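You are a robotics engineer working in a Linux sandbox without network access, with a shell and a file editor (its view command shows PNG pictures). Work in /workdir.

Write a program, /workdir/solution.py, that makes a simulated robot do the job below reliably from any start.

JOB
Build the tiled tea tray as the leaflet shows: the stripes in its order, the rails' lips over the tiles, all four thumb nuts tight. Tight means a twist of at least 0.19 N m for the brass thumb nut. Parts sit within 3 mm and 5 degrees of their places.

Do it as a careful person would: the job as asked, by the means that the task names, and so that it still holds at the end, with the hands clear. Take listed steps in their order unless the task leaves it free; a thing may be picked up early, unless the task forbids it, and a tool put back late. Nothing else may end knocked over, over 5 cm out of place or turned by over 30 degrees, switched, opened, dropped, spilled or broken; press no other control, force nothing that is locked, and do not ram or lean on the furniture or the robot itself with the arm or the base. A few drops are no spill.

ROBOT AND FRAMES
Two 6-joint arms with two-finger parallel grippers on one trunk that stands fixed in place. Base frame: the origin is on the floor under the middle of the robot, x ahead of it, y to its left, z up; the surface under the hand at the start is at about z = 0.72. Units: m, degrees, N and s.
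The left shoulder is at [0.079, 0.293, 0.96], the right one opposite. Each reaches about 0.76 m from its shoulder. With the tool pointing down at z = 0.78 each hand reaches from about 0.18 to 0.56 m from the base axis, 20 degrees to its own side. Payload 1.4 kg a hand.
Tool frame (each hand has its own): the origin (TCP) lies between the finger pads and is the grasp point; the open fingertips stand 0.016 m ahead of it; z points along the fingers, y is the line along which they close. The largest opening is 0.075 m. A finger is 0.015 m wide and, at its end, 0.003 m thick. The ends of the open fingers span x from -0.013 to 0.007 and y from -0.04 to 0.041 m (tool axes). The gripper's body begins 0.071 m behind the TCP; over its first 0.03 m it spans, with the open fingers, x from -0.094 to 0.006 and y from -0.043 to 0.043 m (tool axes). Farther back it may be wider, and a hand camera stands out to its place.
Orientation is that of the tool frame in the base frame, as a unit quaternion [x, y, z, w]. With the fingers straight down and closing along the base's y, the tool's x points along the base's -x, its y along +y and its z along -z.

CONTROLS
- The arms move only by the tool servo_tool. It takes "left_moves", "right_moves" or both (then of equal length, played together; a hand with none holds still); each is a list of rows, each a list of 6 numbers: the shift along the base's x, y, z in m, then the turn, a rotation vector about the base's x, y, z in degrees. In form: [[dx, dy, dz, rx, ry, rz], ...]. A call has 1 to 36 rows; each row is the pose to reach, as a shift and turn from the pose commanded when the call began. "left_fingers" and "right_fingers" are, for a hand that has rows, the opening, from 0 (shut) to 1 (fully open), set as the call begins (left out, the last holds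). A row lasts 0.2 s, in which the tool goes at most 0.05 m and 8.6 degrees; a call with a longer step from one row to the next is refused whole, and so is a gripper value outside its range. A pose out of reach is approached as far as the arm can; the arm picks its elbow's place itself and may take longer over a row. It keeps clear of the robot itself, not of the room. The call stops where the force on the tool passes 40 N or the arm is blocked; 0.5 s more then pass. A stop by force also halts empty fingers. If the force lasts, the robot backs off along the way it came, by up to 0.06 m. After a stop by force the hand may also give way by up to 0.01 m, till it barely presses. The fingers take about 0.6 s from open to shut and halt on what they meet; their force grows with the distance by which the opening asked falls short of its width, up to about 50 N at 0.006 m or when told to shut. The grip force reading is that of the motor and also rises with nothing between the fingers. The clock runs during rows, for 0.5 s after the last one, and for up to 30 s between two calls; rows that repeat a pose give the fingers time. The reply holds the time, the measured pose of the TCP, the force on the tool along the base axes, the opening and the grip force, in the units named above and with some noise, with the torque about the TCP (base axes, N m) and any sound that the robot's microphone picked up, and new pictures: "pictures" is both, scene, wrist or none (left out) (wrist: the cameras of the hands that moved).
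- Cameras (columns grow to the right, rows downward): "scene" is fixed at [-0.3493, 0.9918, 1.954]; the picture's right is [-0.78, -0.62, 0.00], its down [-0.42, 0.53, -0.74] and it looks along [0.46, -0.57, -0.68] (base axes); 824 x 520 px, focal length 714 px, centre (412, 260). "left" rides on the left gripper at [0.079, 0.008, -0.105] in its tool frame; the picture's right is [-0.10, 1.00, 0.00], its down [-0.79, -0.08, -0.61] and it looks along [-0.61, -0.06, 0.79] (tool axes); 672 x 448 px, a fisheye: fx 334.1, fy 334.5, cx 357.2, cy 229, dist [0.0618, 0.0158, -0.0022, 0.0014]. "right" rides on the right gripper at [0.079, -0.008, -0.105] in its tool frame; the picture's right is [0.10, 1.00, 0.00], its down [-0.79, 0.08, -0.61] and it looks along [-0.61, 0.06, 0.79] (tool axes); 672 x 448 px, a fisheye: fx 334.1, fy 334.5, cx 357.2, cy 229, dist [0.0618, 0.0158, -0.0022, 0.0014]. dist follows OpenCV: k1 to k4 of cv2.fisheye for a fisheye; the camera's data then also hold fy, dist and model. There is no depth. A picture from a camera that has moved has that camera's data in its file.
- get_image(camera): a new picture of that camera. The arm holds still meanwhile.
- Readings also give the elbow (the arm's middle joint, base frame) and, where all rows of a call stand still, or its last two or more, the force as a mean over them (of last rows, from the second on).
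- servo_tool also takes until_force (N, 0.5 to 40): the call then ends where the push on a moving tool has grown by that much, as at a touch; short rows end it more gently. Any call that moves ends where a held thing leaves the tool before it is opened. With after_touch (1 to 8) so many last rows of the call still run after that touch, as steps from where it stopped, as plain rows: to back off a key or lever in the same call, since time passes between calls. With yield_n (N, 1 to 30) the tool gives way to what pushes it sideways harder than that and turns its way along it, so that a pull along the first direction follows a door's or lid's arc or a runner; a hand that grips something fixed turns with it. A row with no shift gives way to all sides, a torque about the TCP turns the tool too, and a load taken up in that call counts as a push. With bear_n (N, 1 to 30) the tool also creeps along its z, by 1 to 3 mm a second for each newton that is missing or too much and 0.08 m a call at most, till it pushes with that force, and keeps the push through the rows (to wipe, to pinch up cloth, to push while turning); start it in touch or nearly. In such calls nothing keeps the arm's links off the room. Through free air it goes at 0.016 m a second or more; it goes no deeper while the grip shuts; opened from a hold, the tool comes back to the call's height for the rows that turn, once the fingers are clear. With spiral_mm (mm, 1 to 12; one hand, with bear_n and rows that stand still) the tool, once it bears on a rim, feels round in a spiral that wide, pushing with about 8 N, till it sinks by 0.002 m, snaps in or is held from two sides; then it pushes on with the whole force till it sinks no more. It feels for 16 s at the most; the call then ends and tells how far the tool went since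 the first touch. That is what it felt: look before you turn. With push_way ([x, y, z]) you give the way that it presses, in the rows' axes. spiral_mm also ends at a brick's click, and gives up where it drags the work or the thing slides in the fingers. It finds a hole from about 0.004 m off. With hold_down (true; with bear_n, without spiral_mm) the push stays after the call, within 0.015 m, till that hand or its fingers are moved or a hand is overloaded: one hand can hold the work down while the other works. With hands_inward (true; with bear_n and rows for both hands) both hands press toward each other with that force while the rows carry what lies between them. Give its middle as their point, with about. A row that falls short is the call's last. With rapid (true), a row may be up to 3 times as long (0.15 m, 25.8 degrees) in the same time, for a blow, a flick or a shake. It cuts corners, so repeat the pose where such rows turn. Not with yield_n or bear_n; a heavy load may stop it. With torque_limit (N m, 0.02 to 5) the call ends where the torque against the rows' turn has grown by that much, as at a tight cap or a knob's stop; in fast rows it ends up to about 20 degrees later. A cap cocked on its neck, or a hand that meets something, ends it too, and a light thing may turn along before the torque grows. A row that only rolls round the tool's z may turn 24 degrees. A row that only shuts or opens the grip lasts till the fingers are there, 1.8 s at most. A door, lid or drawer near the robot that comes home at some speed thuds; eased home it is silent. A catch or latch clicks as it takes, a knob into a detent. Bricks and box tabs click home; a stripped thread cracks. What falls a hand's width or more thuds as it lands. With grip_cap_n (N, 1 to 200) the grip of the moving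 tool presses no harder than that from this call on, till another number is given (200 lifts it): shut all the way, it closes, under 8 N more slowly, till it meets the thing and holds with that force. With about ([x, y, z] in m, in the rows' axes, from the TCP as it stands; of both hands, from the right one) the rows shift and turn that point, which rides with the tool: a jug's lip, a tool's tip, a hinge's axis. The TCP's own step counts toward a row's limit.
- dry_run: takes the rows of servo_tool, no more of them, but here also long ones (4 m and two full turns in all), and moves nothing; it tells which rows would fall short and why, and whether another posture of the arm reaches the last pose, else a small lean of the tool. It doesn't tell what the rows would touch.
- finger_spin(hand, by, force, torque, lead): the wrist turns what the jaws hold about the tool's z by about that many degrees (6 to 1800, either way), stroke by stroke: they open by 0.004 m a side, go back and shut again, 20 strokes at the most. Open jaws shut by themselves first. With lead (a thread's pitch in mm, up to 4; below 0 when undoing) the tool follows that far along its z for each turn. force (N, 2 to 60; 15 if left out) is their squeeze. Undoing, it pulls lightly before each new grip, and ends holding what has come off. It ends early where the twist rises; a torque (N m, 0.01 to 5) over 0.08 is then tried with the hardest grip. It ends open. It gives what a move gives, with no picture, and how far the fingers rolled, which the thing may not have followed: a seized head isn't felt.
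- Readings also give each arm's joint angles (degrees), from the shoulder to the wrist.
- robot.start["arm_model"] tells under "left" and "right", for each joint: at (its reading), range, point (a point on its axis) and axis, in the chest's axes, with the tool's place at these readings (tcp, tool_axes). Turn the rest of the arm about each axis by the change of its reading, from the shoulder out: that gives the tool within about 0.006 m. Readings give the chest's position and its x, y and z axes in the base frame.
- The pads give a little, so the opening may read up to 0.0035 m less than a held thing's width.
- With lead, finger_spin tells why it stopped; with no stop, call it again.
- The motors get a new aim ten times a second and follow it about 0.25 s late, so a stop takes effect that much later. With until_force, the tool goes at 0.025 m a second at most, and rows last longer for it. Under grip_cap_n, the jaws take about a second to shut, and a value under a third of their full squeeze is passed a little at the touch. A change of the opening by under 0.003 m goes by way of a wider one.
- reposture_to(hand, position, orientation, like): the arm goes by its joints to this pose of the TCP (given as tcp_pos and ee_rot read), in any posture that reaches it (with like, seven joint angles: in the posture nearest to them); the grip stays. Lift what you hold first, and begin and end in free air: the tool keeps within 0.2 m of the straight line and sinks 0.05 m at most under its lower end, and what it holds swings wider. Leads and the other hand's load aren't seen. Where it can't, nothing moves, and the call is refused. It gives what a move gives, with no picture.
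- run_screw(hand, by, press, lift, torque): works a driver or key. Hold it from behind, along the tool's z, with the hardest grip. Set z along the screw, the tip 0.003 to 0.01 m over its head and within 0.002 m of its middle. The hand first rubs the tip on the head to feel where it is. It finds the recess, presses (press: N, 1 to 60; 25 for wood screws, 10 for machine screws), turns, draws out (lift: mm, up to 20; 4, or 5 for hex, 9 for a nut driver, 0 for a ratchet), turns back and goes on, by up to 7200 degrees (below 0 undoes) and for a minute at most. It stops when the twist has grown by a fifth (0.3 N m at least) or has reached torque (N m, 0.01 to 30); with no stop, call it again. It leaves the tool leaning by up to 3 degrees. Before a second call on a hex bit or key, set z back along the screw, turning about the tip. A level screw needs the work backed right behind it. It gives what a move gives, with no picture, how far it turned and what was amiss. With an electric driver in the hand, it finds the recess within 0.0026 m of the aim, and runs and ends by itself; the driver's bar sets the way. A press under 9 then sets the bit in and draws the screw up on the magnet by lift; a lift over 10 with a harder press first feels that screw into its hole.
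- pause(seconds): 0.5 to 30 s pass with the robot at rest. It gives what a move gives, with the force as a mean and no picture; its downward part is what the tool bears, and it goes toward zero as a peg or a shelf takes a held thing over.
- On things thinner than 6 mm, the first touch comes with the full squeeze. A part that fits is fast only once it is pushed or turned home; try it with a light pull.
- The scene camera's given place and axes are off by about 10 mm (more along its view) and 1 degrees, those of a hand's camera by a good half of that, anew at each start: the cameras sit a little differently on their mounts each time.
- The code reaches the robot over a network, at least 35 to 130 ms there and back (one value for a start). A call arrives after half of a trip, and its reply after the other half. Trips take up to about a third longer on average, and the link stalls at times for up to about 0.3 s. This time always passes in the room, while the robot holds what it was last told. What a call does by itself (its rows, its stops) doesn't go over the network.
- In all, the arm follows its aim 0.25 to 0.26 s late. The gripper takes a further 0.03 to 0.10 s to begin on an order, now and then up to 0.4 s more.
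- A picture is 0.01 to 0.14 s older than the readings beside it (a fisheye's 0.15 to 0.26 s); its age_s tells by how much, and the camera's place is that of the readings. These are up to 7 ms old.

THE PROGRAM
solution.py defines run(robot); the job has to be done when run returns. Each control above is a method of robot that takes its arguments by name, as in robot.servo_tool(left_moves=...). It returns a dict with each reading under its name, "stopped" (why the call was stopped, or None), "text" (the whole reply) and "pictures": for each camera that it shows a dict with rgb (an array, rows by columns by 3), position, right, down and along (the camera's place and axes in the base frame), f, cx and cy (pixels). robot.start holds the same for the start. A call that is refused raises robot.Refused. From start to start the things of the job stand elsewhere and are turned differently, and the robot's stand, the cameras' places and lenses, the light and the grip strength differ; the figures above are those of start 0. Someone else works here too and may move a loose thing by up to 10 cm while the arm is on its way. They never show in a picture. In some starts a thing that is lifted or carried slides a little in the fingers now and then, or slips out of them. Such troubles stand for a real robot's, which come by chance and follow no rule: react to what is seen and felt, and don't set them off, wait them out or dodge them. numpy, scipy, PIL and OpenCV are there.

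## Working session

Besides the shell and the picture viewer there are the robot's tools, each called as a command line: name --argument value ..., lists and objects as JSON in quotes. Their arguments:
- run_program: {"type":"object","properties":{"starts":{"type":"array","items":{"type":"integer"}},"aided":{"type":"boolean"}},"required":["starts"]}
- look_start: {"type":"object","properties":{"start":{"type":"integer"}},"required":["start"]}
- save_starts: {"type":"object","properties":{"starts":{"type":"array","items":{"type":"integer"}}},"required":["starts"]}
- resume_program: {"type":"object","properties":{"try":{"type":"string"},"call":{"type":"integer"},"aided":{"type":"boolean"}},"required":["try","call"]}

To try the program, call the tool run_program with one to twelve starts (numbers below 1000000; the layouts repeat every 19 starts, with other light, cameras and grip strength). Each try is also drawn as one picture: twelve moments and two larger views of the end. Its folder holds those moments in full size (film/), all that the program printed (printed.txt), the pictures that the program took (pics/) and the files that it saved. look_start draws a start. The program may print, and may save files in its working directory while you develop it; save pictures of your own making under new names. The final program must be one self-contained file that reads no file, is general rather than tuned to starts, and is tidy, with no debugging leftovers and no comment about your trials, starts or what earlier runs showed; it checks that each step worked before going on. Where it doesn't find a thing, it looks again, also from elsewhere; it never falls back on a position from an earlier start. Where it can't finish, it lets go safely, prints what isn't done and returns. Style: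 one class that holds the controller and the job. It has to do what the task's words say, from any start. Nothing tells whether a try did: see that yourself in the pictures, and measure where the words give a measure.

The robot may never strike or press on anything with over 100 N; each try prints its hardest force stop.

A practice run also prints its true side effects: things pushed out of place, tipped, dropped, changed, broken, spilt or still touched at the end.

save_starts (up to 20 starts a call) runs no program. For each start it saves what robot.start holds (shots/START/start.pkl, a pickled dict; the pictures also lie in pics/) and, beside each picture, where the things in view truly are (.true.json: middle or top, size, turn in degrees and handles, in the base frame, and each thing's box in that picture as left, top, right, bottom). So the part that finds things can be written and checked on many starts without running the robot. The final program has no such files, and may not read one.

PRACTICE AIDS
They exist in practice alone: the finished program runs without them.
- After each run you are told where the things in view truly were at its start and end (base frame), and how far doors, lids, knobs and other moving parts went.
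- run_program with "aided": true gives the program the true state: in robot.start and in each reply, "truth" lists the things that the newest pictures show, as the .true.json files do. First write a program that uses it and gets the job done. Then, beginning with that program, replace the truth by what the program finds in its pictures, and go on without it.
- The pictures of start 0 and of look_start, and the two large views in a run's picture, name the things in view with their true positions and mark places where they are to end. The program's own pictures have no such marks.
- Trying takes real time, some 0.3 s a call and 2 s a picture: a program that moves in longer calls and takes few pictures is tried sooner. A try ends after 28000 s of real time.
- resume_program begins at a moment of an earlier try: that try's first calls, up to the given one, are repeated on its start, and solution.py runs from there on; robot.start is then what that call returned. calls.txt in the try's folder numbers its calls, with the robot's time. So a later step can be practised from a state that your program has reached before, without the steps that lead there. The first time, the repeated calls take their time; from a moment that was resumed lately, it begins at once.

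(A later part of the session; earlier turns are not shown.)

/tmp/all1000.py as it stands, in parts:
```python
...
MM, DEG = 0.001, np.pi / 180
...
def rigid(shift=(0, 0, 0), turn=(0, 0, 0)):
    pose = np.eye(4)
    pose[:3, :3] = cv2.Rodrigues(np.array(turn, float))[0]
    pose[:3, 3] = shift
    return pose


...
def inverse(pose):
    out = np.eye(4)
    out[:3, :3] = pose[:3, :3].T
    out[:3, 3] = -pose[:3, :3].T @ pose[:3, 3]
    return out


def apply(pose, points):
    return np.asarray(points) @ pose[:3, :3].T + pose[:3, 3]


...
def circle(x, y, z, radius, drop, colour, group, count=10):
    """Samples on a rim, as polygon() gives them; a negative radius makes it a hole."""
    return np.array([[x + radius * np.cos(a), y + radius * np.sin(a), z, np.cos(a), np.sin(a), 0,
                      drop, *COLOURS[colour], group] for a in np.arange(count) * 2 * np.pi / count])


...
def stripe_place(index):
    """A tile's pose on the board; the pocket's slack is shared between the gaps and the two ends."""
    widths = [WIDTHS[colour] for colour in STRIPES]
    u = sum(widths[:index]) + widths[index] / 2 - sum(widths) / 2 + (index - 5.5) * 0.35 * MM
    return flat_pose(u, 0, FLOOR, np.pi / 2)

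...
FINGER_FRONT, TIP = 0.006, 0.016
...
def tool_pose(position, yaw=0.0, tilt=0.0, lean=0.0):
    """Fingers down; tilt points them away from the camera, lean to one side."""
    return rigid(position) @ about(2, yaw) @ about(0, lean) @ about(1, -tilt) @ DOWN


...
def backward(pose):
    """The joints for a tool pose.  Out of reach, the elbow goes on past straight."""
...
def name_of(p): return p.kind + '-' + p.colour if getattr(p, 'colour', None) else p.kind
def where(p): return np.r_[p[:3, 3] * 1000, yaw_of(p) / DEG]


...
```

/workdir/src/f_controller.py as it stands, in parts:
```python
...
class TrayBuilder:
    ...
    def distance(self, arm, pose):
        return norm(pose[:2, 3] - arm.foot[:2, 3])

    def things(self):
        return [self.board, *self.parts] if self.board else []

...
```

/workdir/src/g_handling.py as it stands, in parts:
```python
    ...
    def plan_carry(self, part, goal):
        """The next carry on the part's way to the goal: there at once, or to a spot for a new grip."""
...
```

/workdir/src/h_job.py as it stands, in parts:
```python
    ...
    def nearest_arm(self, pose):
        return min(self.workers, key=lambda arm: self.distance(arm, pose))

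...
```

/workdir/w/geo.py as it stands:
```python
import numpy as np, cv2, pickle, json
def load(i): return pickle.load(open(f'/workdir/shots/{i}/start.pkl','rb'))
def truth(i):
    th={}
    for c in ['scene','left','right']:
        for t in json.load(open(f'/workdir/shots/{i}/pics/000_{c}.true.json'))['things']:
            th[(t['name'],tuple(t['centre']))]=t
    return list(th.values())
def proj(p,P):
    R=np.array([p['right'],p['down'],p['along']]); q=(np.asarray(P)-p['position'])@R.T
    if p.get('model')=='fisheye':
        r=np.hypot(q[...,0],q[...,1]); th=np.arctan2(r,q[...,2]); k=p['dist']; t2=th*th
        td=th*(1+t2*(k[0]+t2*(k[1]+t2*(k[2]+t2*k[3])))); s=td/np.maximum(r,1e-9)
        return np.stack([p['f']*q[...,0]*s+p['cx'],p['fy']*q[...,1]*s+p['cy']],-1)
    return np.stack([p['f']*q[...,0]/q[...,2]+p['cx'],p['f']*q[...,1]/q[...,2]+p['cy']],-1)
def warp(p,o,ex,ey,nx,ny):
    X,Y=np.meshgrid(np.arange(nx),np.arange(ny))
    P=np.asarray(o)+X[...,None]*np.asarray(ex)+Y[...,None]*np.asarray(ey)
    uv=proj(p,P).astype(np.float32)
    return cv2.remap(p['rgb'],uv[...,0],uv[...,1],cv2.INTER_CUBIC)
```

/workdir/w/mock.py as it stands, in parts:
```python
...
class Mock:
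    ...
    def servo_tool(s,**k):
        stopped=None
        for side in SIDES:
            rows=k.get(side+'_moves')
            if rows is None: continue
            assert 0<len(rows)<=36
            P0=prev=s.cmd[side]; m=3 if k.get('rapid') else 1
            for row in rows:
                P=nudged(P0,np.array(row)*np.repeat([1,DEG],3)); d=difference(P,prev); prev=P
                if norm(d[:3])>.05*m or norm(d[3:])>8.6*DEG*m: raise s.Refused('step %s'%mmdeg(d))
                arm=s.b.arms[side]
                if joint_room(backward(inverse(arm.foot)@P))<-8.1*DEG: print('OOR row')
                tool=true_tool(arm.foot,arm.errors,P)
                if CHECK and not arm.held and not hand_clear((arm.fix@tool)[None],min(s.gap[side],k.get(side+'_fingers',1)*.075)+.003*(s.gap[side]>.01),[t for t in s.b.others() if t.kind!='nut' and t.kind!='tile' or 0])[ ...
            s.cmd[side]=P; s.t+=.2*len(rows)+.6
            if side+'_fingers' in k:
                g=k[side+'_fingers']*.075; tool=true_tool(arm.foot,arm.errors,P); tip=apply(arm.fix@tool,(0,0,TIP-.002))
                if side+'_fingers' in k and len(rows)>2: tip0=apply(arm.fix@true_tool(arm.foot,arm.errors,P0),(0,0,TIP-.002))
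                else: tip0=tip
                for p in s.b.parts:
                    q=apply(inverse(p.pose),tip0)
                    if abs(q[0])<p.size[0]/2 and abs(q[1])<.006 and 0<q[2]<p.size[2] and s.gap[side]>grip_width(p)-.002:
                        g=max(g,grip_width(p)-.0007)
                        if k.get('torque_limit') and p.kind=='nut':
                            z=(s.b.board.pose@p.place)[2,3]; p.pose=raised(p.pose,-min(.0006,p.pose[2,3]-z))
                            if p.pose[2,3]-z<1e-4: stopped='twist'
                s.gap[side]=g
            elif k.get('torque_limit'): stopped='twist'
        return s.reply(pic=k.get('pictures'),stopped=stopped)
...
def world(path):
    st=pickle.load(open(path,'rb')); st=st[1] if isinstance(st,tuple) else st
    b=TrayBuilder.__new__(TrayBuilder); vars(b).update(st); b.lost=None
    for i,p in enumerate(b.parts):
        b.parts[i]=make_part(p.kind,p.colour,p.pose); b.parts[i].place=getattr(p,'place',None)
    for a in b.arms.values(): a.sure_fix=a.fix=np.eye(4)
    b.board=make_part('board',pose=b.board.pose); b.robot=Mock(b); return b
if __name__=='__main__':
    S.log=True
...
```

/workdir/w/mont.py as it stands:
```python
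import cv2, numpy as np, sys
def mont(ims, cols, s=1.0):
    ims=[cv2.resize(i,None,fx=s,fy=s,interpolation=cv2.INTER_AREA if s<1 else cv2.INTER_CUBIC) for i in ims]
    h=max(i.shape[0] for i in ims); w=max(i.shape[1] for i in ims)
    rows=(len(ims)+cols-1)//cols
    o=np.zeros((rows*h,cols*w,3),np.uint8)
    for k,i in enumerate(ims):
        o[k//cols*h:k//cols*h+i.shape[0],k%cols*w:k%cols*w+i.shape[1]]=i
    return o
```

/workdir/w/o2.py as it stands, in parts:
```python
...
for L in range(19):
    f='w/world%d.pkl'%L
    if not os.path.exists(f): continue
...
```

```bash
cd /workdir && export OMP_NUM_THREADS=1; sed -i "s/stopped='twist'/stopped='torque'/g" w/mock.py; ls shots | tr '\n' ' '; cat > w/k1.py <<'E'
from mock import *
def sketch(b,extra=(),scale=900,x0=0.2,x1=0.85,y0=-0.25,y1=0.6,hi=()):
    im=np.full((int((x1-x0)*scale),int((y1-y0)*scale),3),235,np.uint8)
    px=lambda p:np.round(np.c_[(y1-p[:,1]),(x1-p[:,0])]*scale*16).astype(np.int32)
    for t in b.mats+b.clutter+b.things():
        col={'mat':(120,160,110),'clutter':(180,180,250),'board':(70,90,130),'tile':(250,250,250),'rail':(50,70,110),'bar':(50,70,110),'nut':(0,190,230)}[t.kind]
        if any(t is h for h in hi): col=(0,0,255)
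        for lo,h in t.boxes:
            q=px(apply(t.pose,[(lo[0],lo[1],0),(h[0],lo[1],0),(h[0],h[1],0),(lo[0],h[1],0)])); cv2.fillConvexPoly(im,q,col,cv2.LINE_AA,4)
            if t.kind=='tile': cv2.polylines(im,[q],True,(0,0,0),1,cv2.LINE_AA,4)
    for a in b.workers:
        for r in (.6,.65,.7): cv2.circle(im,tuple(px(a.foot[None,:3,3])[0].tolist()),int(r*scale*16),(255,0,0) if a.side=='left' else (200,0,200),1,cv2.LINE_AA,4)
    for line,col in extra: cv2.polylines(im,[px(np.array(line))],False,col,2,cv2.LINE_AA,4)
    return im
if __name__=='__main__':
    ims=[]
    for L in (0,1,5,11,12,15,17,3,16):
        b=world('w/world%d.pkl'%L); hi=[]
        for p in b.parts:
            if p.kind=='tile' and b.distance(b.nearest_arm(p.pose),p.pose)>.52:
                if b.plan_carry(p,b.board.pose@stripe_place(5)) is None: hi.append(p)
        im=sketch(b,hi=hi,scale=700,**(dict(y0=-.6,y1=.25) if L==1 else {})); cv2.putText(im,str(L),(5,25),0,1,(0,0,0),2); ims.append(im)
        print(L,[(name_of(p),where(p.pose).round().tolist(),round(np.arccos(p.pose[2,2])/DEG)) for p in hi])
    cv2.imwrite('w/a.png',mont(ims,3))
E
python w/k1.py
```

```text
0 1 10 11 12 13 14 15 16 17 18 2 3 4 5 6 7 8 9 0 []
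1 [('tile-white', [717.0, -196.0, 728.0, -45.0], 0), ('tile-grey', [746.0, -167.0, 728.0, -45.0], 0), ('tile-black', [636.0, -56.0, 728.0, -45.0], 0)]
5 [('tile-black', [732.0, 225.0, 720.0, -72.0], 0)]
11 [('tile-black', [681.0, 178.0, 720.0, -78.0], 0)]
12 [('tile-black', [713.0, 331.0, 720.0, -75.0], 0)]
15 [('tile-white', [714.0, 84.0, 720.0, -92.0], 1)]
17 [('tile-grey', [774.0, 334.0, 720.0, 73.0], 0), ('tile-grey', [695.0, 173.0, 720.0, -81.0], 0)]
3 []
16 []
```

View /workdir/w/a.png

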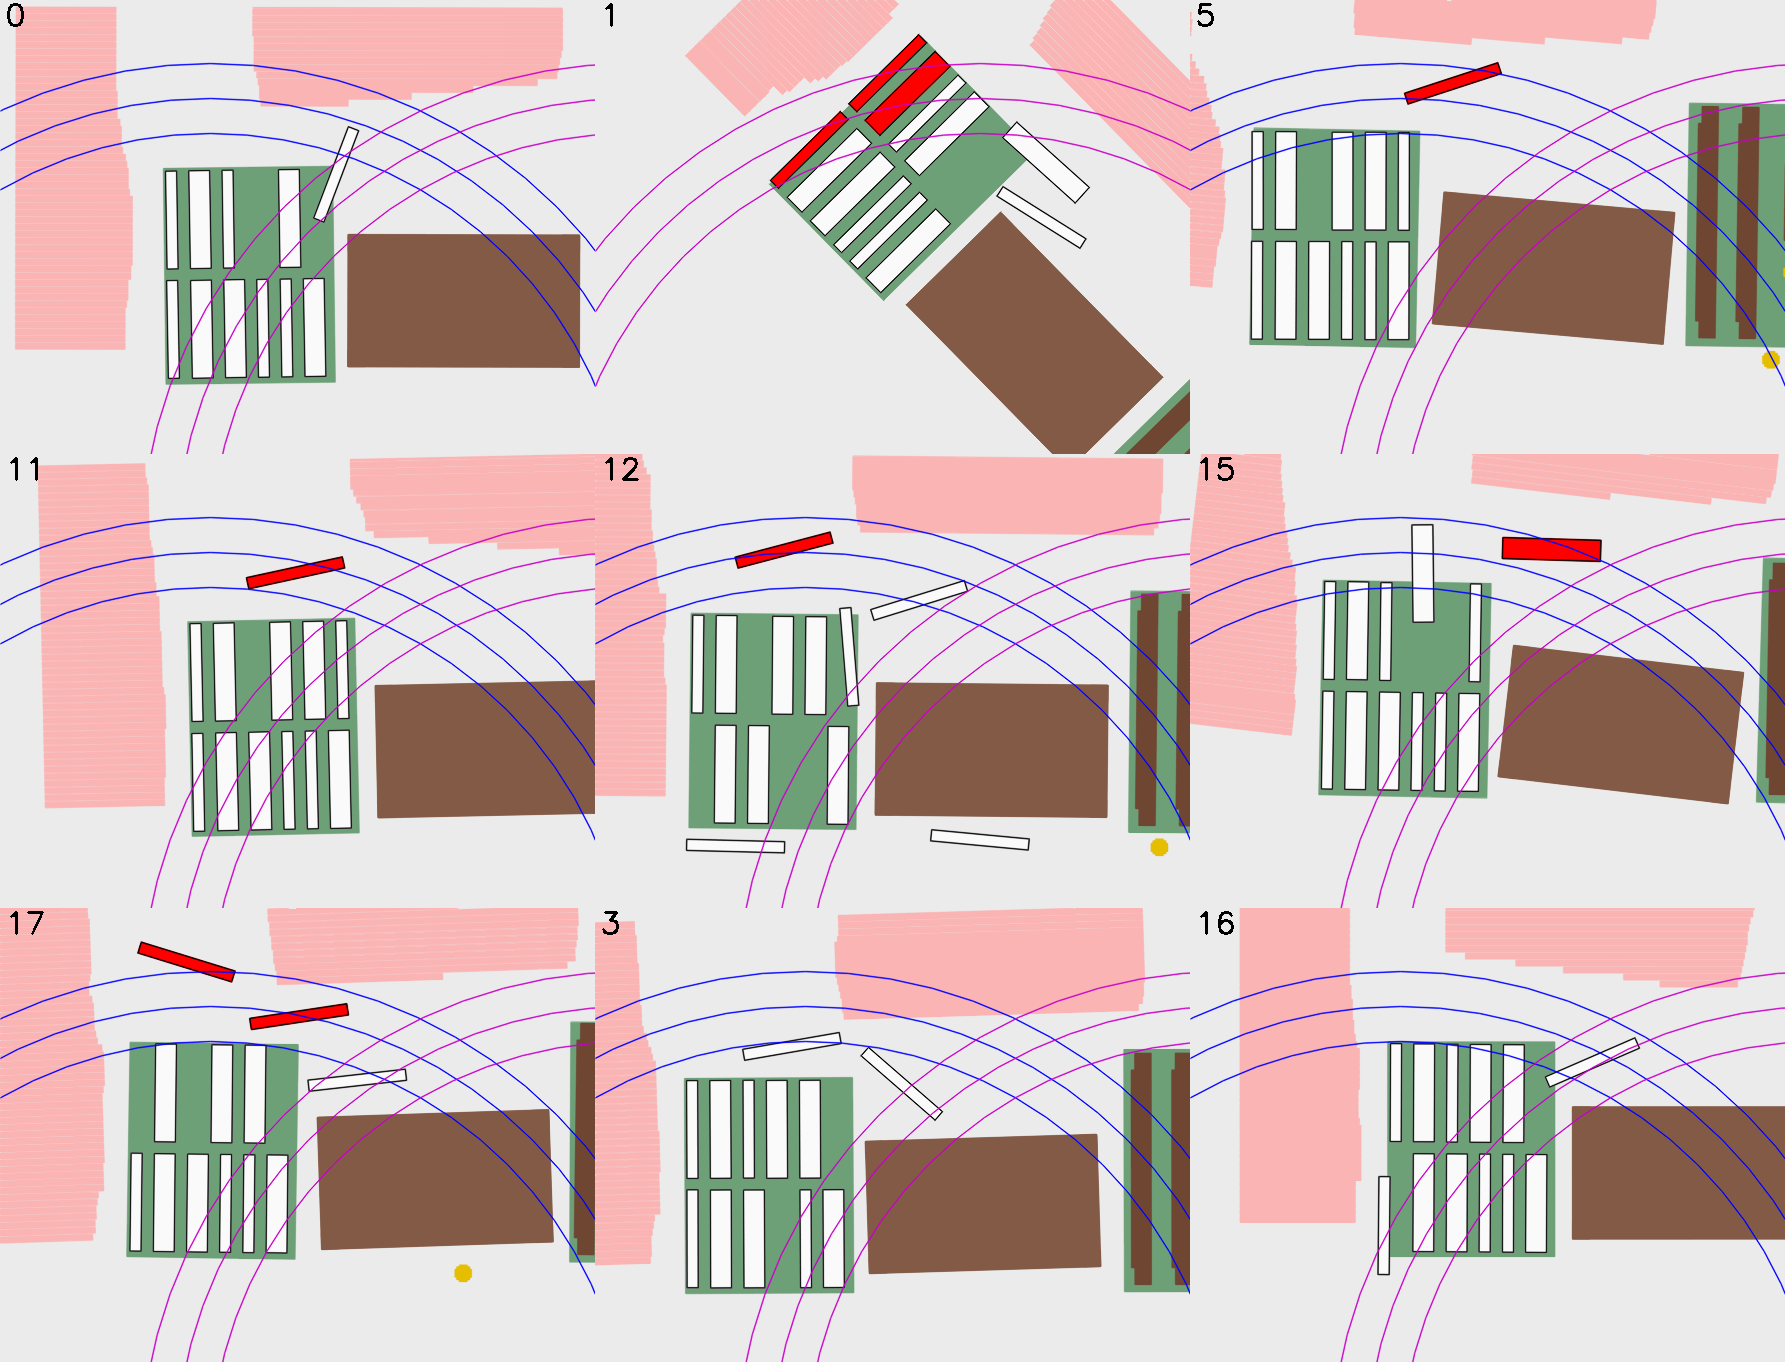

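```bash
cd /workdir && export OMP_NUM_THREADS=1; cat > w/r3.py <<'E'
from lib import *
foot=rigid((0,0,.96)); rs=np.arange(.45,.76,.005)
def reach(yaw,tilt,lean,z,elbow=27,pitch=82):
    P=tool_pose((0,0,0),yaw*DEG,tilt*DEG,lean*DEG); P[:3,3]=(0,0,z)-TIP*P[:3,2]
    j=backward(inverse(foot)@np.array([rigid((r,0,0))@P for r in rs]))/DEG
    ok=(j[:,2]>elbow)&(j[:,3]<pitch)&(abs(j[:,4])<58)&(abs(j[:,5])<112)&(j[:,1]<105)
    return rs[ok].max() if ok.any() else 0
for el,pi in ((28.5,80.5),(22,80.5),(22,86)):
  print('elbow',el,'pitch',pi)
  for ml,mt in ((7,32),(14,32),(14,40),(21,40),(28,40)):
    print(' lean',ml,'tilt',mt,[int(1000*max(reach(a+f+sk,t,l,.725,el,pi) for t in (-16,0,16,24,32,mt) for l in (-ml,0,ml) for f in (0,-180) for sk in (0,))) for a in (0,15,30,45,60,75,90)])
  best=max((reach(y,t,l,.723,el,pi),y,t,l) for y in range(0,136,15) for t in (-36,-24,-12,0,12,24,34) for l in range(-50,51,10)); print(' push',best)
E
python w/r3.py
```

```text
elbow 28.5 pitch 80.5
 lean 7 tilt 32 [630, 630, 630, 620, 605, 580, 560]
 lean 14 tilt 32 [630, 640, 645, 640, 630, 610, 590]
 lean 14 tilt 40 [660, 670, 670, 660, 640, 610, 590]
 lean 21 tilt 40 [660, 675, 685, 680, 665, 640, 625]
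 lean 28 tilt 40 [660, 680, 695, 695, 685, 665, 650]
 push (np.float64(0.7350000000000003), 120, -12, -50)
elbow 22 pitch 80.5
 lean 7 tilt 32 [630, 635, 635, 625, 605, 580, 565]
 lean 14 tilt 32 [630, 640, 645, 645, 630, 610, 595]
 lean 14 tilt 40 [665, 670, 675, 665, 645, 615, 595]
 lean 21 tilt 40 [665, 680, 685, 685, 670, 640, 625]
 lean 28 tilt 40 [665, 685, 695, 700, 690, 670, 655]
 push (np.float64(0.7350000000000003), 120, -12, -50)
elbow 22 pitch 86
 lean 7 tilt 32 [630, 635, 635, 625, 605, 580, 565]
 lean 14 tilt 32 [630, 640, 645, 645, 630, 610, 595]
 lean 14 tilt 40 [665, 670, 675, 665, 645, 615, 595]
 lean 21 tilt 40 [665, 680, 685, 685, 670, 640, 625]
 lean 28 tilt 40 [665, 685, 695, 700, 690, 670, 655]
 push (np.float64(0.7350000000000003), 120, -12, -50)
```

```bash
cd /workdir; ls; wc src/*.py
```

```text
build.py
pics
runs
shots
solution.py
src
src_ctx5
start0
w
    92    358   2561 src/a_geometry.py
    98    814   5905 src/b_kit.py
   367   2452  19692 src/c_vision.py
   112    818   5767 src/d_arm.py
   376   2623  20222 src/e_search.py
   148   1051   7446 src/e_touch.py
   283   1691  15412 src/f_controller.py
   296   2011  17167 src/g_handling.py
   361   2267  19920 src/h_job.py
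   103    486   4194 src/z_dev.py
  2236  14571 118286 total
```

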